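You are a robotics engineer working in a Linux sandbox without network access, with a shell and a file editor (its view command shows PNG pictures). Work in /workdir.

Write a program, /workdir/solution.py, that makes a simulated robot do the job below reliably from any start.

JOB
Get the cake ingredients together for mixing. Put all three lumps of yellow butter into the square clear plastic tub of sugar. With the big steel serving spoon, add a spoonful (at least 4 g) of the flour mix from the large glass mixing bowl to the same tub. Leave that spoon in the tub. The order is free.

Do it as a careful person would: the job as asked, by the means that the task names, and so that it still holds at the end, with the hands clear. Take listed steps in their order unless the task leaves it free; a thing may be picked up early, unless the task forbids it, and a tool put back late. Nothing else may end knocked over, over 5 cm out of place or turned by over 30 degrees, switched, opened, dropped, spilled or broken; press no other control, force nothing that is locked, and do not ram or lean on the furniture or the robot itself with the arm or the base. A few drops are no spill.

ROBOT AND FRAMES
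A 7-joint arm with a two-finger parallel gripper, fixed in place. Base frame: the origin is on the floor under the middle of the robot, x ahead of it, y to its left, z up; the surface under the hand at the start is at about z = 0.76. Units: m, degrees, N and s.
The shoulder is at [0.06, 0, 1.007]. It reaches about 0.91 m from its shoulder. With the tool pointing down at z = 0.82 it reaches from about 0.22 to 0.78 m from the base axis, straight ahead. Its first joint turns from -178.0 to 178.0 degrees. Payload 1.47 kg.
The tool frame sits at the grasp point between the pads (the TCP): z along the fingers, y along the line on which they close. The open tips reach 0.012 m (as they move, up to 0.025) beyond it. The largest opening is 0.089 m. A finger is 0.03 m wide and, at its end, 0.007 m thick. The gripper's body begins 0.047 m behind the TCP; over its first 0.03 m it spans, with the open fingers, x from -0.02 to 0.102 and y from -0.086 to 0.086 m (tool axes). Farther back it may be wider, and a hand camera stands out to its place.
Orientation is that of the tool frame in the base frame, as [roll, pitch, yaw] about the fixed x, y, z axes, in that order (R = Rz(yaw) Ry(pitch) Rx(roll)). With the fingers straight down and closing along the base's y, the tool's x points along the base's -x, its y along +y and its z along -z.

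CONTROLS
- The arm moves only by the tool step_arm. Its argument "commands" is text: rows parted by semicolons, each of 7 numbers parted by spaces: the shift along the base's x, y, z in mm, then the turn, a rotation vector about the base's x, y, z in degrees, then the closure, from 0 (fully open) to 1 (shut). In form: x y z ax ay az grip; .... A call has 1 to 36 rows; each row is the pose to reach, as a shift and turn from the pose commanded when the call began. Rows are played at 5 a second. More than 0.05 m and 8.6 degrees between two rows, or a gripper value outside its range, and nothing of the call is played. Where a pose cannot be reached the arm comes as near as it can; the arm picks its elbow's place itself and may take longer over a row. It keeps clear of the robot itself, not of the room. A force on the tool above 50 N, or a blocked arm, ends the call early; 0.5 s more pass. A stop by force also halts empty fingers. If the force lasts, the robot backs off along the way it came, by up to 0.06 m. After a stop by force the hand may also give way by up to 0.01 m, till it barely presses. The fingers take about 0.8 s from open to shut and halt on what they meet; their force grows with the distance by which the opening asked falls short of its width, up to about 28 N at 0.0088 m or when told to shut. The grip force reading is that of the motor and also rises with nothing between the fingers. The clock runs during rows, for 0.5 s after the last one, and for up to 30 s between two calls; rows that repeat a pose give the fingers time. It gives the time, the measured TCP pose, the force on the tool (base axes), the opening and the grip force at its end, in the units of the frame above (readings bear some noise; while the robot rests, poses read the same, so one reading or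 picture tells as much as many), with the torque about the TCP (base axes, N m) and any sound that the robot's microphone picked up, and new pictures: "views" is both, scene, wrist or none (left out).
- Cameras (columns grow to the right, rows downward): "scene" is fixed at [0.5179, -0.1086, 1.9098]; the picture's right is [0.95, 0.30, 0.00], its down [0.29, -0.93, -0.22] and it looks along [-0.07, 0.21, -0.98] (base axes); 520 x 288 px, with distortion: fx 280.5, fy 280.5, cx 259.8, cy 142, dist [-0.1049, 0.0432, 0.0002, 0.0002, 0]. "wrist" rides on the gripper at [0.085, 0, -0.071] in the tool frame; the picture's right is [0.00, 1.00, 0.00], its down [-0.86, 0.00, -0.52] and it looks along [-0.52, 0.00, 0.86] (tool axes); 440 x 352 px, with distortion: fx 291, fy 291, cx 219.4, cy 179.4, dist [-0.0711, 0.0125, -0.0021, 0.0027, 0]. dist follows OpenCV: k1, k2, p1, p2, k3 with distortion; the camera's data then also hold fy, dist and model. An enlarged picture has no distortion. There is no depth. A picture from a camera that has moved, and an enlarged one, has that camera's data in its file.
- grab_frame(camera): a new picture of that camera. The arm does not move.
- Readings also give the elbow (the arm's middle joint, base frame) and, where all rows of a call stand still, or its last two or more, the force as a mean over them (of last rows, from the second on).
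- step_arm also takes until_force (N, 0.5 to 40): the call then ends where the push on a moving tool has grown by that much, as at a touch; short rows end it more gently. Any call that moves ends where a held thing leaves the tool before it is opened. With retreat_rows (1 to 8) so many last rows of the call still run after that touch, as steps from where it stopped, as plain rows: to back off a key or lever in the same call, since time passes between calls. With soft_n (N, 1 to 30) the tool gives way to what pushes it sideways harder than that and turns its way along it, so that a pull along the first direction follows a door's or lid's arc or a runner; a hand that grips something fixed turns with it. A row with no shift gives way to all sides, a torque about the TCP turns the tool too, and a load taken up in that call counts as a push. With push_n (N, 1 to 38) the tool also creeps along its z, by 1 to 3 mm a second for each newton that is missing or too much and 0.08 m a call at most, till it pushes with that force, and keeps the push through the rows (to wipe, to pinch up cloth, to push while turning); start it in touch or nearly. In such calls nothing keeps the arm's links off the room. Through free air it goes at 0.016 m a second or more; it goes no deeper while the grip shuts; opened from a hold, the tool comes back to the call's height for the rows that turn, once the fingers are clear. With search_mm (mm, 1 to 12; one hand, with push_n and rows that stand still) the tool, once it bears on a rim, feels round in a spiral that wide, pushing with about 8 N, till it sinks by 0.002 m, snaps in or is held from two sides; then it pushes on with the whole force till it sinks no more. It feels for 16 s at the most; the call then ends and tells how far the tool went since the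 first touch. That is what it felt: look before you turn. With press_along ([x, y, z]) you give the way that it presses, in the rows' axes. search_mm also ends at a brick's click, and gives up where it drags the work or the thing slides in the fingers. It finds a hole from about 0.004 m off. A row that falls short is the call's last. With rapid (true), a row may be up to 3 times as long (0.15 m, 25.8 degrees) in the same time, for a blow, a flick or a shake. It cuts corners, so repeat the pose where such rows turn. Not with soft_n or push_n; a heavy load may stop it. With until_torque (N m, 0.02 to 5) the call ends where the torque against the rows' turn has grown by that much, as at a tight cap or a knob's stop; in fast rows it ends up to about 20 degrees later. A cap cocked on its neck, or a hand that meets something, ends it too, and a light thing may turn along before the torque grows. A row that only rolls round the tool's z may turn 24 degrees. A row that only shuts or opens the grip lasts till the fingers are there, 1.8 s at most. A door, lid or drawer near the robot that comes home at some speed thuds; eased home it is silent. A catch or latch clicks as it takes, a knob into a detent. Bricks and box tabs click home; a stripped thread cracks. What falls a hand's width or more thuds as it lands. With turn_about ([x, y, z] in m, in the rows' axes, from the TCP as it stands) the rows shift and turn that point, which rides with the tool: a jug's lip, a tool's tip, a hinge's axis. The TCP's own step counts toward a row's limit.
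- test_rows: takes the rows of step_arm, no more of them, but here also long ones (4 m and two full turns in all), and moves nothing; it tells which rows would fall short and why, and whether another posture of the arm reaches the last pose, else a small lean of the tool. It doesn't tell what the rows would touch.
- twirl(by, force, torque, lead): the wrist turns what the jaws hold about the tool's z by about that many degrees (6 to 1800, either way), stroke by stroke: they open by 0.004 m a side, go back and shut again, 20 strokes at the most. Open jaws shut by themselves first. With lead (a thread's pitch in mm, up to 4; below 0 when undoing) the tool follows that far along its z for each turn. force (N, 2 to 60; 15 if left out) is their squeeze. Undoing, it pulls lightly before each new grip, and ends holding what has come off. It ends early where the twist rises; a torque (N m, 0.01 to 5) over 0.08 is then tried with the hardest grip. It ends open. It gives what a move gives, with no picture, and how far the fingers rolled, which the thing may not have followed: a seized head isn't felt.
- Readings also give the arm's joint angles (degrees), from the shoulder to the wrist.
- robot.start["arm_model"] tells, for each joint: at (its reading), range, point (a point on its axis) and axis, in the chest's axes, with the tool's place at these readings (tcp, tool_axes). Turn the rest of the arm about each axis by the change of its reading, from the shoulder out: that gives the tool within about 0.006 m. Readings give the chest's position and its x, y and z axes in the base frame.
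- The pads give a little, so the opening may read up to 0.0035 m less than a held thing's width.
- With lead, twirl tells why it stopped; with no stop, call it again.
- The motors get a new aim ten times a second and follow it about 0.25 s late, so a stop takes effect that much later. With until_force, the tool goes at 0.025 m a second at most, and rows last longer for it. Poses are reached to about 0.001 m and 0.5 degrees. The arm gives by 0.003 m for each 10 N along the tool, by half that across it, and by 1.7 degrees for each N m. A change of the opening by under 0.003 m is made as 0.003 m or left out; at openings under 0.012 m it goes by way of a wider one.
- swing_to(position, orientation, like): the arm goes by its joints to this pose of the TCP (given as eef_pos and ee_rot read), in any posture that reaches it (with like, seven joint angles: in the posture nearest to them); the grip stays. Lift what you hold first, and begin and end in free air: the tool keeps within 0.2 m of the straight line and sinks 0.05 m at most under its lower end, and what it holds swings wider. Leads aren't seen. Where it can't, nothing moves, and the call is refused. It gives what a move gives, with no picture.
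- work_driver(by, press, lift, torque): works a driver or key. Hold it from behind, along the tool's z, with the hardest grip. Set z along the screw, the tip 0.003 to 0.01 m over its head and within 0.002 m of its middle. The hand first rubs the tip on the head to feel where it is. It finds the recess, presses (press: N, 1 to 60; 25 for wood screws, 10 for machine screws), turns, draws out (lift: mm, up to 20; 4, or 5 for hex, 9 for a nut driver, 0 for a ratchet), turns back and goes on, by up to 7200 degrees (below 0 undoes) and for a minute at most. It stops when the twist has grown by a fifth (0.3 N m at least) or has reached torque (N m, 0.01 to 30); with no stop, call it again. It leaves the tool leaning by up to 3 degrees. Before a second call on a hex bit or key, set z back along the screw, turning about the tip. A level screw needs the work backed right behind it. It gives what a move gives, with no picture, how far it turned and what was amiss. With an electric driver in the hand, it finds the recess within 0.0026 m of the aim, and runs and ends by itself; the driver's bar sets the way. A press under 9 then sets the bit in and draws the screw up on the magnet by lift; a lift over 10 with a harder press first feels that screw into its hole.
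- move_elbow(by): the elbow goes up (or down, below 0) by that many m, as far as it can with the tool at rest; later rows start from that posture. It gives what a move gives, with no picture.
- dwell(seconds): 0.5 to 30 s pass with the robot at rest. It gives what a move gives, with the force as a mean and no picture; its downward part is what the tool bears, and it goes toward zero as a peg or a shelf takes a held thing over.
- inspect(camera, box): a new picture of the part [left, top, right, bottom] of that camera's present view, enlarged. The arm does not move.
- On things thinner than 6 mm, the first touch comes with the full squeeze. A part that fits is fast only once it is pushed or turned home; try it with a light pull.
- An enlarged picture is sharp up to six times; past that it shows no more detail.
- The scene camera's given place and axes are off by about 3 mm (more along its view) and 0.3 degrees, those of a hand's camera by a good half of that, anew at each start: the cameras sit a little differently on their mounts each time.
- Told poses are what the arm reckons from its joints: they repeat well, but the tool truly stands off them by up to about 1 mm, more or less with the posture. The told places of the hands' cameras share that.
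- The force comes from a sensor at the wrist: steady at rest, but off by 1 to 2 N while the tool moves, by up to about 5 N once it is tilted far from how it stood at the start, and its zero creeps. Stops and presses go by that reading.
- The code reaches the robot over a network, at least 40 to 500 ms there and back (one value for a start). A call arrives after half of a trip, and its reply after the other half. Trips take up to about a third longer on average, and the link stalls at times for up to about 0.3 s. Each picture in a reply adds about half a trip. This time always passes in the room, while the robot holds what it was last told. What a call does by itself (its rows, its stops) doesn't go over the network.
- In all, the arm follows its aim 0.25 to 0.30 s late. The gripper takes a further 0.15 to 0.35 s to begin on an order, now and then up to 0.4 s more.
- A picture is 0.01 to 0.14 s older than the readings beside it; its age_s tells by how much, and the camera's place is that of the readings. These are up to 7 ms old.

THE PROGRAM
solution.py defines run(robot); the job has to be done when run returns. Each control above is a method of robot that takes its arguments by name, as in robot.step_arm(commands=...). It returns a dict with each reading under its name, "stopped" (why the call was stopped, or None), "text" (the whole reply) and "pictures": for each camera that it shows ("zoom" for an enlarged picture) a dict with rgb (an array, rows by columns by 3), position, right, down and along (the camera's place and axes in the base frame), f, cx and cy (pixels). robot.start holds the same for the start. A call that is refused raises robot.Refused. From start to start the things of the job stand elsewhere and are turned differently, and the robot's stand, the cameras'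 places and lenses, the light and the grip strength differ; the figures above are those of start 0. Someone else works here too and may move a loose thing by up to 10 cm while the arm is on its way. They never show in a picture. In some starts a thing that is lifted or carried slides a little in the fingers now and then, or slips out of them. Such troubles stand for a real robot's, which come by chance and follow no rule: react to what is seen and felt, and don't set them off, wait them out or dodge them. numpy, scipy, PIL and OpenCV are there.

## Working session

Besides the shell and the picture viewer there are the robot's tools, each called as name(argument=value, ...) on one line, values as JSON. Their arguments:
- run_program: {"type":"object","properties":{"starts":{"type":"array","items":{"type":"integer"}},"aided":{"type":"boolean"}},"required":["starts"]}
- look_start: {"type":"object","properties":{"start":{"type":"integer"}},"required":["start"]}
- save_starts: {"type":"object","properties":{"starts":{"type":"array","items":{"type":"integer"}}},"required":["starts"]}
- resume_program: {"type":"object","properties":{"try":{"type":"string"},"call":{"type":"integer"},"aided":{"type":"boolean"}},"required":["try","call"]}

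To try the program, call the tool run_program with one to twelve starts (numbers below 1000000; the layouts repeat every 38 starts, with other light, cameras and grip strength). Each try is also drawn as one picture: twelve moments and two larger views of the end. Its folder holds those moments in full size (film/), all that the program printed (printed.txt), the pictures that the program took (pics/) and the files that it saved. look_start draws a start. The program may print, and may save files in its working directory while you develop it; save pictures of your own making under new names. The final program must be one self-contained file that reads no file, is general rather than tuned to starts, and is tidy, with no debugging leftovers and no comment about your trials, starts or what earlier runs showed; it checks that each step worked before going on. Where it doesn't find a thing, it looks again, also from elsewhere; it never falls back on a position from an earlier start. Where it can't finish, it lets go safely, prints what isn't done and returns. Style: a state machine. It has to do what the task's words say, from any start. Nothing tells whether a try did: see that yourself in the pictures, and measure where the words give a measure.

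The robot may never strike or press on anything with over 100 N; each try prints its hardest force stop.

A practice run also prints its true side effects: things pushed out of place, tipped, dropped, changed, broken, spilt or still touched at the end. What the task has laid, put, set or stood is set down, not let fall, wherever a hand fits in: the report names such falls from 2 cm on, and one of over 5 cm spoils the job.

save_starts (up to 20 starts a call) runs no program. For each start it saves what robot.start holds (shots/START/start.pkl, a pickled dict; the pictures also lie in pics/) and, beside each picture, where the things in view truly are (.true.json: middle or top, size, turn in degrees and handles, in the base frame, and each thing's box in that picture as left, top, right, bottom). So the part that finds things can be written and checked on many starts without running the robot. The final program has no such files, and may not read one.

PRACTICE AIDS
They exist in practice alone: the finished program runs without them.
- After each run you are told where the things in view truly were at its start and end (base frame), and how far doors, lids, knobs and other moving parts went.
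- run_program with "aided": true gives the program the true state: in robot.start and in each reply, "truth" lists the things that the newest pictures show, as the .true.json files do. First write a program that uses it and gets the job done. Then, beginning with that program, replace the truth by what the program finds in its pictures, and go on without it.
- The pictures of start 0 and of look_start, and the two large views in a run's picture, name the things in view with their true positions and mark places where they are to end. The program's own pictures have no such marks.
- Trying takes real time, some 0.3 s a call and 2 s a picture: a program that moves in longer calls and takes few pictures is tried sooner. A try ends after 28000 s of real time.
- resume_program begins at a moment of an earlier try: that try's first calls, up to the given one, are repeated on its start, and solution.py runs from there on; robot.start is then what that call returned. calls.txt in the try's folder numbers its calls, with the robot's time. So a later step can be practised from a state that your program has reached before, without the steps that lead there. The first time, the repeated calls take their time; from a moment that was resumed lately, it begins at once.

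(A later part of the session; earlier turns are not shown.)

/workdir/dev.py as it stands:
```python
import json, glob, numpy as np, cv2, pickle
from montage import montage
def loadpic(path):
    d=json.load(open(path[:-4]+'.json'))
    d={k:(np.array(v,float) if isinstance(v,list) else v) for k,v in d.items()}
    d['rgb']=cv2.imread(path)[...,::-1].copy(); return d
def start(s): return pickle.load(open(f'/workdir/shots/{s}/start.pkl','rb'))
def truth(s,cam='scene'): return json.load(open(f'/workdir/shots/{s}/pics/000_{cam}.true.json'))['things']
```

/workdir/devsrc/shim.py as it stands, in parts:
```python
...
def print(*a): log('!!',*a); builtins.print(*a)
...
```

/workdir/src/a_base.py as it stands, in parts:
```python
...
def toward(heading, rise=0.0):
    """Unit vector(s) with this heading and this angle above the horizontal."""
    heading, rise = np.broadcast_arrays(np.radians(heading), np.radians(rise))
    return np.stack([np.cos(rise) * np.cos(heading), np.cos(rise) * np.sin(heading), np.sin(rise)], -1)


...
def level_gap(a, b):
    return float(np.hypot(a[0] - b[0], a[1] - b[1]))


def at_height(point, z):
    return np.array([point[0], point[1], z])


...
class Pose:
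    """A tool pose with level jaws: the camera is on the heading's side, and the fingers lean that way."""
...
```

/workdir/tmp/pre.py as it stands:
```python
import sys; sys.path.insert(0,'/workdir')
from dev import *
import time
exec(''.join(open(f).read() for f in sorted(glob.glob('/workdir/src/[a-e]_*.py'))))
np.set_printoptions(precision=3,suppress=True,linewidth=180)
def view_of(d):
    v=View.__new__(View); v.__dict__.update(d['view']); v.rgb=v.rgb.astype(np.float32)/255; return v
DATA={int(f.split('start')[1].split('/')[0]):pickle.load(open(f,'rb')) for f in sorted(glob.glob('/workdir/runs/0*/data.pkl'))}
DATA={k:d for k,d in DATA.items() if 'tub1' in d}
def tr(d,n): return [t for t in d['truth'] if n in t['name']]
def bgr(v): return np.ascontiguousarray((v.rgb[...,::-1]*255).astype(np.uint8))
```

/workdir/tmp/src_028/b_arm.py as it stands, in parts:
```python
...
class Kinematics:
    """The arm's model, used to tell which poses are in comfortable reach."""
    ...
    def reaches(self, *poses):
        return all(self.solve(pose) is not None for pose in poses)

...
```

```bash
cd /workdir; cat src/c_view.py src/d_find.py; cat build.sh tmp/ed.py; cat devsrc/shim.py
```

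```text
# ---------------------------------------------------------------- seeing


class View:
    """A picture together with its camera."""

    def __init__(self, picture):
        self.rgb = picture["rgb"].astype(np.float32) / 255
        self.size = np.array(self.rgb.shape[1::-1])
        self.eye = np.array(picture["position"], float)
        self.axes = np.column_stack([picture["right"], picture["down"], picture["along"]])
        self.f = picture["f"]
        self.matrix = np.array([[self.f, 0, picture["cx"]], [0, picture.get("fy", self.f), picture["cy"]], [0, 0, 1]])
        self.dist = np.array(picture.get("dist", np.zeros(5)), float)

    def project(self, points):
        local = (points - self.eye) @ self.axes
        depth = np.maximum(local[..., 2], 1e-3)
        x, y = np.clip(local[..., 0] / depth, -1.5, 1.5), np.clip(local[..., 1] / depth, -1.5, 1.5)
        k1, k2, p1, p2, k3 = self.dist
        r2 = x * x + y * y
        gain = 1 + r2 * (k1 + r2 * (k2 + r2 * k3))
        bent = np.stack([x * gain + 2 * p1 * x * y + p2 * (r2 + 2 * x * x),
                         y * gain + 2 * p2 * x * y + p1 * (r2 + 2 * y * y)], -1)
        return bent * np.diag(self.matrix)[:2] + self.matrix[:2, 2]

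    def rays(self, pixels):
        flat = cv2.undistortPoints(np.reshape(pixels, (-1, 1, 2)).astype(float), self.matrix, self.dist)[:, 0]
        return normalised(np.column_stack([flat, np.ones(len(flat))]) @ self.axes.T)

    def at_level(self, pixel, z):
        ray = self.rays(pixel)[0]
        return self.eye + ray * (z - self.eye[2]) / min(ray[2], -1e-3)

    def contains(self, pixels, border=0):
        return ((pixels >= border) & (pixels <= self.size - 1 - border)).all(-1)

    def sample(self, image, points, outside=0.0):
        """Values of a one-channel image, of this picture's size, where it shows the points."""
        pixels = self.project(points)
        flat = pixels.reshape(-1, 2).T[::-1]
        return ndimage.map_coordinates(image, flat, np.float32, order=1, cval=outside).reshape(pixels.shape[:-1])

    def cover(self, *bodies):
        """A mask of what these bodies, each given as points, take up in the picture."""
        mask = np.zeros(self.rgb.shape[:2], np.float32)
        for points in bodies:
            cv2.fillConvexPoly(mask, cv2.convexHull(self.project(points).astype(np.int32)), 1.0)
        return mask

    def smooth(self, sigma=0.8):
        return cv2.GaussianBlur(self.rgb, (0, 0), sigma)


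class Plan:
    """A square, level map round a centre, on to which pictures are laid."""

    def __init__(self, centre, radius, step):
        self.step = step
        ticks = np.arange(-round(radius / step), round(radius / step) + 1) * step
        x, y = np.meshgrid(ticks, ticks)
        self.points = at_height(centre, 0) + np.stack([x, y, np.zeros_like(x)], -1)

    def lay(self, view, image, z):
        pixels = view.project(self.points + z * UP).astype(np.float32)
        return cv2.remap(image.astype(np.float32), pixels, None, cv2.INTER_LINEAR)

    def mean_over(self, image, offsets):
        """For each place, the mean of the map at these offsets from it."""
        cells = np.round(offsets[:, :2] / self.step).astype(int)
        half = np.abs(cells).max()
        kernel = np.zeros((2 * half + 1, 2 * half + 1), np.float32)
        np.add.at(kernel, (cells[:, 1] + half, cells[:, 0] + half), 1 / len(cells))
        return cv2.filter2D(image.astype(np.float32), -1, kernel, borderType=cv2.BORDER_CONSTANT)

    def peaks(self, score, spacing, least):
        """Row and column of the local maxima within reach, the highest first."""
        top = (score == ndimage.maximum_filter(score, int(2 * spacing / self.step))) & (score > least)
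        top &= np.linalg.norm(self.points, axis=-1) < REACH
        return sorted(map(tuple, np.argwhere(top)), key=lambda cell: -score[cell])


def disc(radius):
    return cv2.getStructuringElement(cv2.MORPH_ELLIPSE, (2 * int(round(radius)) + 1,) * 2)


def rings(*radii):
    return np.vstack([radius * toward(np.arange(0, 360, 6)) for radius in radii])


def ramp(values, low, high):
    return np.clip((values - low) / (high - low), 0, 1).astype(np.float32)


def climb(score, first, steps):
    """The values near the first ones that give the highest score, and that score."""
    simplex = np.vstack([np.zeros(len(first)), np.eye(len(first))])
    fit = minimize(lambda x: -score(first + x * steps), simplex[0], method="Nelder-Mead",
                   options={"initial_simplex": simplex, "xatol": 0.05, "fatol": 0.002})
    return first + fit.x * steps, -fit.fun


def hue(rgb):
    """From 0 for red to 1 for yellow; neither shade nor sheen changes it."""
    red, green, blue = np.moveaxis(rgb, -1, 0)
    return (green - blue) / np.maximum(red - blue, 0.02)


def wood_mask(rgb):
    red, blue, tone = rgb[..., 0], rgb[..., 2], hue(rgb)
    return (red - blue > 0.13 * red + 0.02) & (tone > 0.1) & (tone < 0.62) & (red > 0.2)


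def wood_median(rgb, values, usual):
    """The median of some values over the wood in a picture, which tells the picture's colour cast."""
    wood = wood_mask(rgb) & (rgb[..., 0] < 0.98)
    return np.median(values[wood]) if wood.mean() > 0.02 else usual


def yellowness(rgb):
    """How much yellower than the wood a pixel is: about 0.12 for butter, also where it is overexposed."""
    red, green, blue = np.moveaxis(rgb, -1, 0)
    table = wood_median(rgb, hue(rgb), 0.36)
    pale = ((red > 0.92 * green) & (red > blue)) * ramp(blue / (green + 0.01), 0.3, 0.45)
    blown = ramp(np.minimum(red, green), 0.93, 0.98) * ramp(green - blue, 0.0, 0.04)
    return np.maximum(pale * (green - blue - table * (red - blue)) / (red + 0.1), 0.13 * blown).astype(np.float32)


def butter_mask(rgb):
    """Pixels that are yellow, or so bright that no colour is left."""
    return (yellowness(rgb) > 0.05) | ((rgb[..., :2].min(-1) > 0.9) & (rgb[..., 1] > rgb[..., 2] - 0.01))


def greyness(rgb):
    """Near 1 for flour, sugar and steel; near 0 for wood and for dark or coloured things."""
    spread = (rgb.max(-1) - rgb.min(-1)) / (rgb.max(-1) + 0.02)
    return ramp(spread, 0.45, 0.25) * ramp(rgb.max(-1), 0.2, 0.3)


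def likely_places(view, hidden):
    """Places in the scene picture that look like lumps, like the tub and like the bowl, the likeliest first."""
    plan = Plan(np.zeros(2), REACH + 0.1, 0.005)

    def ranked(score, z, spacing, least):
        places = [at_height(plan.points[cell], z) for cell in plan.peaks(score, spacing, least)]
        return [place for place in places if not hidden(place)]

    rgb = plan.lay(view, view.rgb, TABLE + 0.026)
    yellow, around = yellowness(rgb), rings(0.04, 0.048)
    wood = wood_mask(rgb) & (yellow < 0.06)
    wood_around = plan.mean_over(wood, around)
    core = cv2.blur(cv2.erode(rgb[..., 1], disc(1)), (3, 3))
    brighter = core * wood_around / (plan.mean_over(rgb[..., 1] * wood, around) + 0.01)
    lump = cv2.GaussianBlur(yellow, (0, 0), 1.4) - np.maximum(plan.mean_over(yellow, around), 0)
    lump *= ramp(wood_around, 0.2, 0.8) * ramp(brighter, 1.0, 1.5)

    rgb = plan.lay(view, view.rgb, TABLE + 0.07)
    cool = ramp(rgb[..., 2] / (rgb[..., 0] + 0.02), 0.3, 0.9) * ramp(rgb[..., 2] / (rgb[..., 0] + 0.02), 1.4, 1.2)
    around = rings(0.1, 0.11)
    tub = plan.mean_over(cool, rings(0.015, 0.03, 0.045)) - plan.mean_over(cool, around)
    tub *= plan.mean_over(wood_mask(rgb), around) * plan.mean_over(greyness(rgb), rings(0.015, 0.03, 0.045))

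    rgb = plan.lay(view, view.rgb, FLOUR)
    flour = greyness(rgb) * (rgb[..., 0] > 0.93 * rgb.max(-1))
    bowl = plan.mean_over(flour, rings(0.02, 0.04, 0.06, 0.075)) ** 2 - plan.mean_over(flour, rings(0.125, 0.14))
    return ranked(lump, TABLE + 0.024, 0.022, 0.03), ranked(tub, TUB_RIM, 0.07, 0.03), ranked(bowl, FLOUR, 0.1, 0.3)


def find_tub(view, near, radius, screens=()):
    """The tub within the radius of a place, found by the outer edge of its pale rim; None if it is not there.

    The screens are bodies that hide a part of the picture.
    """
    lip, half = TUB_RIM - 0.005, 0.0642
    hidden = cv2.dilate(view.cover(*screens), disc(3))
    rgb = view.smooth()
    blue = np.log(rgb[..., 2] + 0.1)
    coolness = np.log(rgb[..., 2] + 0.1) - np.log(rgb[..., 0] + 0.1)
    coolness += max(-0.72 - wood_median(rgb, coolness, -0.8), 0)

    def share(values, band=0.0015):
        middle = np.array([values[0], values[1], values[3]])
        on, out = (middle + Tub.outline(values[2], half + side * band) for side in (-1, 1))
        brighter = np.tanh((view.sample(blue, on, np.nan) - view.sample(blue, out, np.nan)) / 0.3)
        pale = ramp(np.abs(view.sample(coolness, on) - 0.03), 0.45, 0.25)
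        seen = 1 - view.sample(hidden, on)
        return np.mean(np.nan_to_num(brighter * pale) * seen) / max(seen.mean(), 0.55) - ((values[3] - lip) / 0.03) ** 2

    plan = Plan(near, radius + 0.09, 0.002)
    laid, yaws = plan.lay(view, np.clip(blue, -1.2, 0) + np.clip(coolness, -0.6, 0.1), lip), np.arange(0, 90, 6)
    scores = np.array([plan.mean_over(laid, Tub.outline(yaw, half - 0.003))
                       - plan.mean_over(laid, Tub.outline(yaw, half + 0.003)) for yaw in yaws])
    within = np.linalg.norm((plan.points - near)[..., :2], axis=-1) < radius
    starts = [np.array([*plan.points[cell][:2], yaws[scores[(..., *cell)].argmax()], lip])
              for cell in plan.peaks(scores.max(0) * within, 0.008, 0.0)[:15]]
    if not starts:
        return None
    steps = np.array([0.002, 0.002, 3, 0.003])
    rough, _ = climb(lambda values: share(values, 0.003), max(starts, key=lambda values: share(values, 0.003)), steps)
    values, score = climb(share, rough, steps / 2)
    return Tub(at_height(values, TUB_RIM), wrap(values[2], 90)) if score > 0.42 else None


def find_lumps(view, z=TABLE + 0.024):
    """Sightings of everything with a lump's colour, size and shape whose middle is at about this height."""
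    rgb = view.smooth(0.7)
    yellow = yellowness(rgb)
    mask = ndimage.binary_fill_holes(ndimage.binary_opening(butter_mask(rgb), disc(1)))
    depth = ndimage.distance_transform_edt(mask)
    labels, _ = ndimage.label(mask)
    found = []
    for label, box in enumerate(ndimage.find_objects(labels), 1):
        blob = labels[box] == label
        corner = np.array([box[1].start, box[0].start])
        place = view.at_level(corner + np.array(blob.shape[::-1]) / 2, z)
        scale = view.f / ((place - view.eye) @ view.axes[:, 2])
        thickest = depth[box][blob].max()
        if not 0.011 < thickest / scale < 0.04:
            continue
        cores, count = ndimage.label(blob & (depth[box] > 0.7 * thickest))
        owner = cores[tuple(ndimage.distance_transform_edt(cores == 0, return_indices=True)[1])]
        for core in range(1, count + 1):
            part = np.pad(blob & (owner == core), 1).astype(np.uint8)
            part = cv2.morphologyEx(part, cv2.MORPH_OPEN, disc(0.4 * thickest))[1:-1, 1:-1] > 0
            pixels = np.argwhere(part)[:, ::-1] + corner
            if not 0.0007 < len(pixels) / scale**2 < 0.0042 or np.mean(yellow[box][part] > 0.075) < 0.3:
                continue
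            outline = cv2.convexHull(pixels.astype(np.int32))[:, 0]
            if len(pixels) > 0.85 * cv2.contourArea(outline):
                found.append(Sighting(view, outline, view.at_level(pixels.mean(0), z)))
    return found


@dataclass
class Sighting:
    """A lump's outline in one picture."""

    view: View
    outline: np.ndarray
    centre: np.ndarray

    def planes(self):
        """Outward normals of planes through the camera that touch the outline."""
        rays = self.view.rays(self.outline)
        middle = normalised(rays.mean(0))
        first = normalised(np.cross(middle, self.view.axes[:, 1]))
        sideways = toward(np.arange(0, 360, 12))[:, :2] @ np.array([first, np.cross(middle, first)])
        spread = (rays / (rays @ middle)[:, None]) @ sideways.T
        whole = self.view.contains(self.outline[spread.argmax(0)], border=2)
        return normalised(sideways - np.outer(spread.max(0) + 0.5 / self.view.f, middle))[whole]

    def lump(self):
        """The rounded block on the table that touches these planes; it is taken to be about as tall as long."""
        normals = self.planes()

        def block(values):
            height = 1.08 * max(values[3:])
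            return Lump(at_height(values, TABLE + height), 1000 * values[2], (*values[3:], height))

        def misses(values):
            guess = block(values)
            gaps = normals @ (guess.centre - self.view.eye) + guess.extent(normals)
            return 1000 * np.r_[gaps, 0.2 * (values[3:] - 0.021)]

        fits = [least_squares(misses, [*self.centre[:2], yaw / 1000, 0.023, 0.019], loss="soft_l1", x_scale=0.001)
                for yaw in (0, 45, 90, 135)]
        return block(min(fits, key=lambda fit: fit.cost).x)


def find_bowl(view, near, radius):
    """The likeliest middle of the glass bowl's rim within the radius of a place, and how well it fits."""
    rgb = view.smooth()
    blue = np.log(rgb[..., 2] + 0.1)

    def share(values, band):
        on, out = (values + rings(BOWL_RADIUS + side * band) for side in (-1, 1))
        step = view.sample(blue, on, np.nan) - view.sample(blue, out, np.nan)
        return np.mean(np.nan_to_num(np.tanh(step / 0.15))) - ((values[2] - BOWL_RIM) / 0.03) ** 2

    plan = Plan(near, radius + 0.12, 0.002)
    laid = plan.lay(view, np.clip(blue, -1.2, 0), BOWL_RIM)
    scores = plan.mean_over(laid, rings(BOWL_RADIUS - 0.003)) - plan.mean_over(laid, rings(BOWL_RADIUS + 0.003))
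    within = np.linalg.norm((plan.points - near)[..., :2], axis=-1) < radius
    starts = [at_height(plan.points[cell], BOWL_RIM) for cell in plan.peaks(scores * within, 0.006, 0.0)[:15]]
    rough = max(starts + [at_height(near, BOWL_RIM)], key=lambda values: share(values, 0.003))
    values, score = climb(lambda values: share(values, 0.002), rough, np.full(3, 0.002))
    return at_height(values, BOWL_RIM), score


class Handle:
    """Tells how well the spoon's handle, a pale strip that widens toward its end, fits a picture."""

    STATIONS = np.arange(-0.03, 0.115, 0.005)

    def __init__(self, view):
        self.view = view
        self.blue = np.log(view.smooth(0.7)[..., 2] + 0.1)

    def shade(self, points):
        return self.view.sample(self.blue, points, np.nan)

    def sides(self, spoon, stations=STATIONS, shifts=np.zeros(3)):
        """How much paler it is than what lies on both sides; one value for each shift of the spoon."""
        half = spoon.half_width(stations)
        across = np.vstack([np.outer([-0.6, -0.3, 0, 0.3, 0.6], half), half + 0.0012, -half - 0.0012])
        shades = self.shade(shifts[..., None, None, :] + spoon.point(stations, across))
        steps = shades[..., :5, :].mean(-2, keepdims=True) - shades[..., 5:, :]
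        return np.nan_to_num(np.tanh(steps / 0.3)).mean((-2, -1))

    def match(self, spoon):
        across = np.array([[-0.003], [0], [0.003]])
        before, beyond = (self.shade(spoon.point(spoon.END - 0.001 + side * np.arange(0.001, 0.008, 0.001), across))
                          for side in (-1, 1))
        return 0.8 * self.sides(spoon) + 0.2 * np.nan_to_num(np.tanh((before.mean() - beyond.mean()) / 0.6))


def find_spoon(view, bowl):
    """The likeliest spoon that stands in the bowl with its handle on the rim, and how well it fits."""
    handle = Handle(view)

    def resting(values):
        return Spoon.resting(bowl, BOWL_RADIUS - 0.006, TABLE + 0.006, *values)

    def fit(values):
        return handle.match(resting(values)) - ((values[2] - 0.07) / 0.14) ** 2

    guesses = []
    for heading in range(0, 360, 3):
        offsets = np.arange(-0.03, 0.031, 0.002)
        scores = handle.sides(resting((heading, 0, 0.07)), handle.STATIONS[:-4:2], np.outer(offsets, toward(heading + 90)))
        guesses.append((scores.max(), heading, offsets[scores.argmax()]))
    starts = [np.array([heading, offset, station]) for _, heading, offset in sorted(guesses)[-4:]
              for station in np.arange(0.012, 0.105, 0.004)]
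    values, score = climb(fit, max(starts, key=fit), np.array([2, 0.002, 0.003]))
    return resting(values), score


def find_load(view, pose, hold, least=0.52):
    """How the spoon, which may have slid from this hold, sits in the fingers; None if it carries no flour.

    Between the fingers the head mirrors the shaded foot of a heap, as a dark band right behind the bright neck.
    """
    shade = np.log(view.smooth(0.7).max(-1) + 0.05)
    across = np.arange(-0.004, 0.0041, 0.001)[:, None, None] + np.array([[-0.002], [0], [0.002]])

    def darkening(guess):
        neck, band = (view.sample(shade, guess.spoon(pose).point(np.arange(*stations, 0.002), across), np.nan)
                      for stations in ((-0.046, -0.028), (-0.056, -0.05)))
        return np.nan_to_num(neck.mean((1, 2), keepdims=True) - band).mean((1, 2)).max()

    best = max(map(SpoonHold, np.arange(hold.pitch - 9, 38, 0.5)), key=darkening)
    return best if darkening(best) > least else None


def shows_handle(view, tub, heading):
    """Whether a strip as wide as the handle, and unlike what lies on both sides, stands out of the tub this way."""
    stations = np.arange(0.06, 0.116, 0.004)
    half = Spoon.half_width(stations)
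    across = np.vstack([np.outer([-0.7, 0, 0.7], half), half + 0.003, -half - 0.003])
    guesses = grid(heading + np.arange(-24, 25, 6), np.arange(-0.03, 0.031, 0.002), (0.01, 0.03, 0.05))
    points = np.array([Spoon.resting(tub.centre, 0.064, SUGAR + 0.01, *guess).point(stations, across) for guess in guesses])
    colours = np.stack([view.sample(channel, points, np.nan) for channel in np.log(view.smooth(0.7) + 0.1).transpose(2, 0, 1)], -1)
    from_sides = np.linalg.norm(colours[:, :3, None] - colours[:, None, 3:], axis=-1).mean(1).min(1)
    between_sides = np.linalg.norm(colours[:, 3] - colours[:, 4], axis=-1)
    return np.nan_to_num(np.tanh((from_sides - 0.5 * between_sides) / 0.25)).mean(-1).max() > 0.6


def shows_butter(view, lump):
    """Whether the picture shows butter where the lump should be."""
    core = lump.centre + 0.55 * (lump.surface() - lump.centre)
    return view.sample(butter_mask(view.smooth()).astype(np.float32), core).mean() > 0.8


def butter_in(view, tub):
    """Places on the tub's floor that the picture shows covered with butter, one for each 0.25 square cm."""
    places = tub.spot(0, 0, SUGAR + 0.028) + grid(*[np.arange(-0.07, 0.071, 0.005)] * 2, [0])
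    places = places[tub.outside_wall(places) < 0.004]
    return places[view.sample(yellowness(view.smooth(1.5)), places) > 0.06]


def clutter(view, but_for=None):
    """Where the picture shows anything but smooth wood and the one given lump, with a margin."""
    rgb = view.smooth()
    logs = np.log(rgb + 0.1)
    edges = np.hypot(cv2.Sobel(logs, -1, 1, 0), cv2.Sobel(logs, -1, 0, 1)).max(-1) / 8
    taken = (~wood_mask(rgb) | (edges > 0.07) | (yellowness(rgb) > 0.06)).astype(np.uint8)
    margin = 0.005 * view.f / (view.eye[2] - TABLE)
    if but_for is not None:
        outline = cv2.convexHull(view.project(but_for.surface()).astype(np.int32))
        cv2.fillConvexPoly(taken, outline, 0)
        cv2.polylines(taken, [outline], True, 0, int(2 * margin) + 4)
    return cv2.dilate(cv2.morphologyEx(taken, cv2.MORPH_CLOSE, disc(2 * margin)), disc(margin)).astype(np.float32)


#!/bin/bash
# build.sh [dev files...]: core pieces, then any dev pieces
cd /workdir
cat src/*.py "$@" | python3 -c "import sys; print(sys.stdin.read().rstrip())" > solution.py
python3 -m py_compile solution.py && wc -l solution.py
def sub(path, old, new):
    s=open(path).read(); assert s.count(old)==1,(path,old,s.count(old)); open(path,'w').write(s.replace(old,new))
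def between(path, a, b, new):
    s=open(path).read(); i=s.index(a); j=s.index(b,i) if b else len(s); open(path,'w').write(s[:i]+new+s[j:])
A,B,C,D,P,J=['/workdir/src/'+n for n in ('a_base.py','b_arm.py','c_view.py','d_find.py','e_plan.py','f_job.py')]
# ---- practice shim
import builtins, traceback, time as _time, functools
_log=open('log.txt','w')
def log(*a): builtins.print(*a,file=_log,flush=True)
def print(*a): log('!!',*a); builtins.print(*a)
np.set_printoptions(precision=3,suppress=True,linewidth=200)
class Spy:
    def __init__(s,robot): s.r=robot; s.n=0; s.start=robot.start; s.Refused=robot.Refused; s.truth=robot.start.get('truth')
    def __getattr__(s,name):
        def call(**kw):
            s.n+=1; r=getattr(s.r,name)(**kw)
            if 'eef_pos' in r and name!='grab_frame':
                ask=f" ask {(1-float(kw['commands'].split()[-1]))*OPENING:.4f}" if 'commands' in kw else ''
                log(f"  {s.n} {name} t{r['time']} p{r['eef_pos']} rot{r['ee_rot']} F{r.get('mean force',r['ft_force']) if name=='dwell' else r['ft_force']}{' M%s'%r['moment'] if name=='dwell' else ''} gap {r['finger_gap']} sq {r['grasp_force']}{ask} q{np.round(r['joint angles']).astype(int).tolist()}",(r['stopped'] or '').split(';')[0])
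            else: log(f"  {s.n} {name} {kw.get('camera','')}")
            for line in r['text'].split('\n'):
                if any(w in line for w in ('sound','short','thud','heard')): log('     >>',line)
            if r.get('truth') and r.get('pictures'):
                s.truth=r['truth']
                log('     T',' | '.join(f"{t['name'].split()[-1]} {t['centre']} y{t.get('yaw')} t{t.get('tilt')}" for t in r['truth'] if any(w in t['name'] for w in ('butter piece','plastic tub','serving spoon'))))
                sp=[t for t in r['truth'] if 'serving spoon' in t['name']]; job=s.job
                if sp and job.hold is not None:
                    ps=job.arm.pose; t=sp[0]
                    log('     H',(1000*ps.to_tool(np.array(t['centre']))).round(1),'pitch %.0f'%(t['tilt']-ps.lean),'yaw %.0f'%wrap(t['yaw']+180-ps.heading),'tilt',t['tilt'],'| believed',(1000*ps.to_tool(job.hold.spoon(ps).centre)).round(1),job.hold)
            return r
        return call
def _wrap(name,fn):
    @functools.wraps(fn)
    def state(self):
        log('STATE',name,'cpu %.1f'%_time.process_time())
        nxt=fn(self)
        log('   ->',{'survey':lambda:(self.tub,self.bowl,self.target,len(self.butter)),'size_up_lump':lambda:(self.lump,self.grip),'carry_lump':lambda:self.tub,'carry_spoon':lambda:(self.tub,self.hold),'scoop':lambda:self.hold,'level_spoon':lambda:self.hold,'size_up_spoon':lambda:(self.bowl,self.spoon),'grip_spoon':lambda:self.hold,'pour':lambda:self.flour_in}.get(name,lambda:'')())
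        return nxt
    return state
for _n in 'survey search size_up_lump grip_lump carry_lump release_lump size_up_spoon grip_spoon scoop level_spoon carry_spoon pour refill leave_spoon check recover give_up'.split():
    if hasattr(Job,_n): setattr(Job,_n,_wrap(_n,getattr(Job,_n)))
SETUP=lambda job:None
def run(robot):
    try:
        spy=Spy(robot); spy.job=Job(spy); SETUP(spy.job); spy.job.run()
    except Exception: traceback.print_exc(file=_log); _log.flush(); builtins.print('CRASH')
```

```bash
cd /workdir; cat tmp/endpics.py; python tmp/endpics.py '028*'; cat tmp/t19.py
```

```text
exec(open('/workdir/tmp/pre.py').read())
import os,re
ims=[];lab=[]
for pat in sys.argv[1:]:
  for d in sorted(glob.glob('/workdir/runs/'+pat)):
    s=int(d.split('start')[1]); t=[x for x in truth(s%38) if 'plastic tub' in x['name']][0]
    v=View(loadpic(sorted(glob.glob(d+'/pics/*_wrist.png'))[-1]))
    q=v.project(at_height(t['centre'],SUGAR+0.04)); h=62
    im=cv2.getRectSubPix(bgr(v),(2*h,2*h),tuple(q.tolist())); ims.append(cv2.resize(im,None,fx=2.5,fy=2.5,interpolation=cv2.INTER_CUBIC)); lab.append(d.split('/')[-1])
cv2.imwrite('tmp/m.png',montage(ims,6,lab))
exec(open('/workdir/tmp/pre.py').read())
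for s in (0,5,31,34):
    st=start(s); m=Kinematics(st); T=truth(s); g=lambda n:[t for t in T if n in t['name']][0]
    bowl=at_height(g('bowl')['centre'],BOWL_RIM); tub=Tub(at_height(g('tub')['centre'],TUB_RIM),g('tub')['yaw'])
    for t in T:
        if 'butter piece' in t['name']:
            t0=time.time(); l=Lump(np.array(t['centre']),t['yaw'],tuple(np.array(t['size'])/2))
            gr=plan_lump_grip(m,l,[View(st['pictures']['scene'])],tub,bowl); t1=time.time()
            r=plan_release(m,tub,gr.pose.to_tool(l.surface()),gr.width,np.zeros((0,3)),None)
            print(s,gr.pose,gr.entry.p-gr.pose.p,'%.3f'%gr.width,r.p,r.lean,'%.1f %.1f'%(t1-t0,time.time()-t1))
```

View /workdir/tmp/m.png

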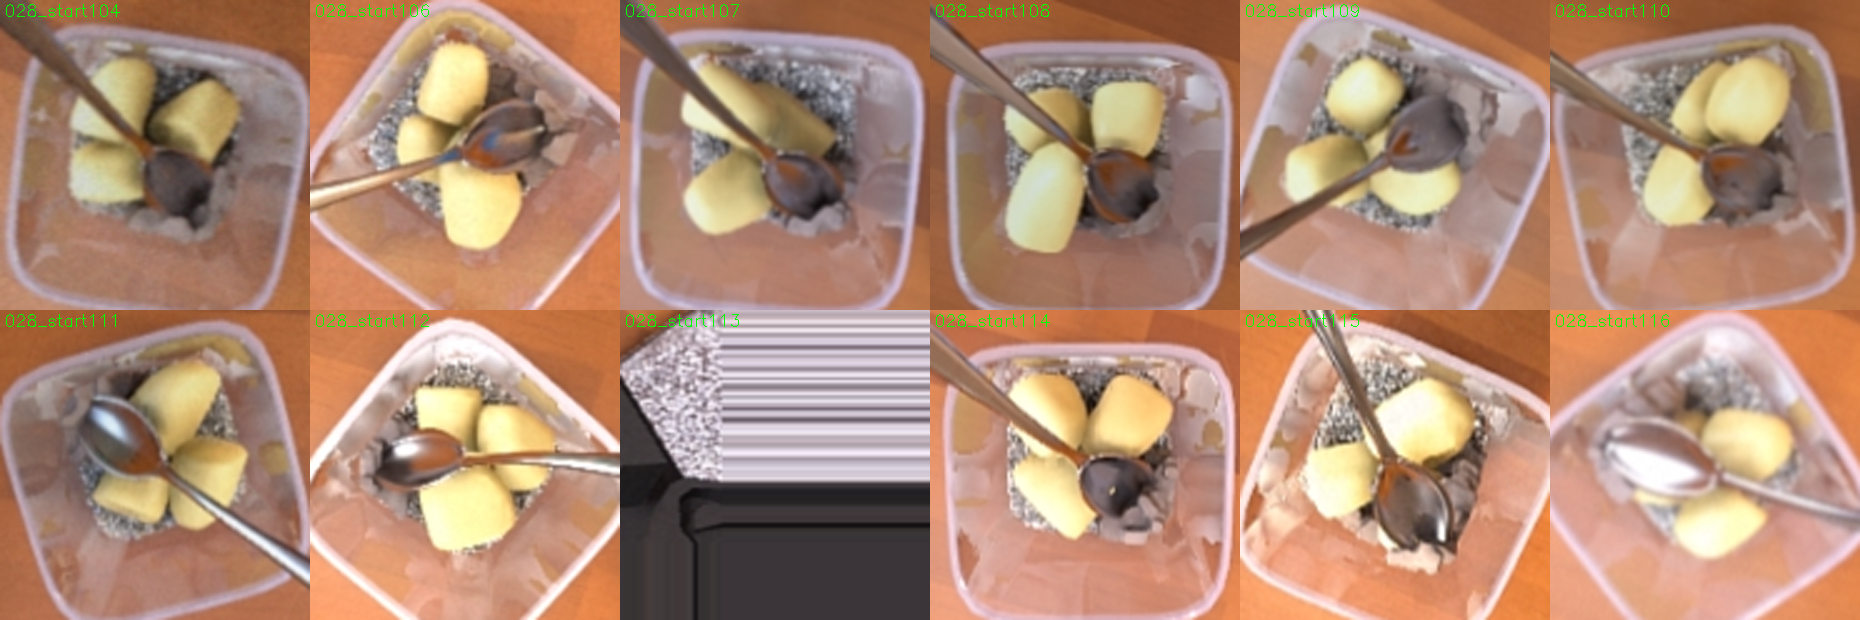

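```bash
cd /workdir; cat tmp/pre.py; grep -n "STATE\|!!\|->" runs/028_start113/log.txt | head -30; grep -n " T " runs/028_start113/log.txt | head -5
```

```text
import sys; sys.path.insert(0,'/workdir')
from dev import *
import time
exec(''.join(open(f).read() for f in sorted(glob.glob('/workdir/src/[a-e]_*.py'))))
np.set_printoptions(precision=3,suppress=True,linewidth=180)
def view_of(d):
    v=View.__new__(View); v.__dict__.update(d['view']); v.rgb=v.rgb.astype(np.float32)/255; return v
DATA={int(f.split('start')[1].split('/')[0]):pickle.load(open(f,'rb')) for f in sorted(glob.glob('/workdir/runs/0*/data.pkl'))}
DATA={k:d for k,d in DATA.items() if 'tub1' in d}
def tr(d,n): return [t for t in d['truth'] if n in t['name']]
def bgr(v): return np.ascontiguousarray((v.rgb[...,::-1]*255).astype(np.uint8))
1:STATE survey cpu 1.2
12:   -> (Tub(centre=array([ 0.217, -0.642,  0.902]), yaw=np.float64(-10.182096743393146)), array([-0.017, -0.66 ,  0.866]), array([ 0.64 , -0.615,  0.784]), 0)
13:STATE size_up_lump cpu 4.1
17:   -> (Lump(centre=array([ 0.633, -0.611,  0.789]), yaw=np.float64(98.24193434544864), half=(np.float64(0.026958932568705966), np.float64(0.013592089273841385), np.float64(0.029115647174202446))), Grip(pose=Pose(p=array([ 0.633, -0.611,  0.794]), heading=np.float64(278.2419343454486), lean=np.float64(45.0)), entry=Pose(p=array([ 0.633, -0.611,  0.849]), heading=np.float64(278.2419343454486), lean=np.float64(45.0)), width=np.float64(0.027184178547682777)))
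18:STATE grip_lump cpu 7.6
24:!! grip_lump: the lump is not between the fingers
25:STATE recover cpu 7.7
29:   -> 
30:STATE survey cpu 7.8
38:   -> (Tub(centre=array([ 0.217, -0.642,  0.902]), yaw=np.float64(-10.495396722003875)), array([-0.017, -0.66 ,  0.866]), array([ 0.63 , -0.685,  0.784]), 0)
39:STATE size_up_lump cpu 10.6
44:!! size_up_lump: no way was found to grip the lump
45:STATE recover cpu 33.6
48:   -> 
49:STATE survey cpu 33.6
57:   -> (Tub(centre=array([ 0.217, -0.642,  0.902]), yaw=np.float64(-10.439083916716342)), array([-0.017, -0.66 ,  0.866]), array([ 0.63 , -0.685,  0.784]), 0)
58:STATE size_up_lump cpu 36.0
62:!! size_up_lump: no way was found to grip the lump
63:STATE recover cpu 59.5
66:   -> 
67:STATE survey cpu 59.5
75:   -> (Tub(centre=array([ 0.217, -0.641,  0.902]), yaw=np.float64(-10.487454183881354)), array([-0.017, -0.66 ,  0.866]), array([ 0.63 , -0.685,  0.784]), 0)
76:STATE size_up_lump cpu 61.8
80:!! size_up_lump: no way was found to grip the lump
81:STATE recover cpu 82.2
84:   -> 
85:STATE survey cpu 82.3
93:   -> (Tub(centre=array([ 0.217, -0.642,  0.902]), yaw=np.float64(-10.426756321943458)), array([-0.017, -0.66 ,  0.866]), array([ 0.63 , -0.685,  0.784]), 0)
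94:STATE size_up_lump cpu 84.4
98:!! size_up_lump: no way was found to grip the lump
5:     T piece [0.436, -0.626, 0.784] y59.0 t0 | tub [0.219, -0.635, 0.831] y170.0 t0 | piece [0.634, -0.611, 0.789] y170.0 t0 | piece [0.367, -0.637, 0.782] y93.0 t0 | spoon [-0.01, -0.702, 0.833] y97.0 t33
7:     T piece [0.436, -0.626, 0.784] y59.0 t0 | tub [0.219, -0.635, 0.831] y170.0 t0 | piece [0.634, -0.611, 0.789] y170.0 t0 | piece [0.367, -0.637, 0.782] y93.0 t0 | spoon [-0.01, -0.702, 0.833] y97.0 t33
9:     T piece [0.436, -0.626, 0.784] y59.0 t0 | tub [0.219, -0.635, 0.831] y170.0 t0 | piece [0.634, -0.611, 0.789] y170.0 t0 | piece [0.367, -0.637, 0.782] y93.0 t0 | spoon [-0.01, -0.702, 0.833] y97.0 t33
11:     T piece [0.436, -0.626, 0.784] y59.0 t0 | tub [0.219, -0.635, 0.831] y170.0 t0 | piece [0.634, -0.611, 0.789] y170.0 t0 | piece [0.367, -0.637, 0.782] y93.0 t0 | spoon [-0.01, -0.702, 0.833] y97.0 t33
16:     T piece [0.436, -0.626, 0.784] y59.0 t0 | tub [0.219, -0.635, 0.831] y170.0 t0 | piece [0.634, -0.611, 0.789] y170.0 t0 | piece [0.367, -0.637, 0.782] y93.0 t0 | spoon [-0.01, -0.702, 0.833] y97.0 t33
```

```bash
cd /workdir; cat > tmp/t30.py <<'E'
exec(open('/workdir/tmp/pre.py').read())
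st=start(37)
print(st['arm_model']['range'])
for S in (34,28,24):
    Kinematics.STRETCHED=S; m=Kinematics(st)
    for z in (0.785,0.80,0.84,0.87):
        out=[]
        for lean in (35,45,55,60,65,70):
            r=0.93
            while r>0.5 and not m.reaches(Pose(at_height(m.shoulder+r*toward(-50),z),-50,lean)): r-=0.003
            out.append(round(r,3))
        print(S,z,out)
# radii of lumps in all layouts
R=[]
for s in range(38):
    m=Kinematics(start(s))
    R.append(max(level_gap(t['centre'],m.shoulder) for t in truth(s) if 'butter piece' in t['name']))
print(np.sort(R))
E
python tmp/t30.py; grep " T " runs/028_start113/log.txt | tail -1
```

```text
[[-175.0, 175.0], [-116.0, 118.0], [-175.0, 175.0], [-3.0, 181.0], [-175.0, 175.0], [-95.0, 178.0], [-175.0, 175.0]]
34 0.785 [0.846, 0.864, 0.876, 0.876, 0.873, 0.87]
34 0.8 [0.846, 0.867, 0.879, 0.879, 0.879, 0.873]
34 0.84 [0.849, 0.873, 0.885, 0.888, 0.888, 0.885]
34 0.87 [0.849, 0.873, 0.888, 0.891, 0.894, 0.891]
28 0.785 [0.849, 0.867, 0.876, 0.879, 0.876, 0.87]
28 0.8 [0.849, 0.87, 0.882, 0.882, 0.882, 0.876]
28 0.84 [0.852, 0.873, 0.888, 0.891, 0.891, 0.888]
28 0.87 [0.852, 0.876, 0.891, 0.894, 0.897, 0.894]
24 0.785 [0.849, 0.87, 0.879, 0.879, 0.876, 0.873]
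24 0.8 [0.852, 0.87, 0.882, 0.882, 0.882, 0.876]
24 0.84 [0.852, 0.876, 0.888, 0.891, 0.891, 0.888]
24 0.87 [0.852, 0.876, 0.891, 0.894, 0.897, 0.894]
[0.52  0.547 0.564 0.583 0.59  0.632 0.634 0.637 0.64  0.649 0.65  0.651 0.662 0.684 0.685 0.686 0.687 0.705 0.707 0.71  0.71  0.723 0.725 0.73  0.737 0.744 0.746 0.749 0.758
 0.768 0.779 0.781 0.784 0.811 0.815 0.821 0.838 0.877]
     T piece [0.436, -0.626, 0.784] y59.0 t0 | tub [0.219, -0.635, 0.831] y170.0 t0 | piece [0.631, -0.673, 0.789] y165.0 t0 | piece [0.367, -0.637, 0.782] y93.0 t0 | spoon [-0.01, -0.702, 0.833] y97.0 t33
```

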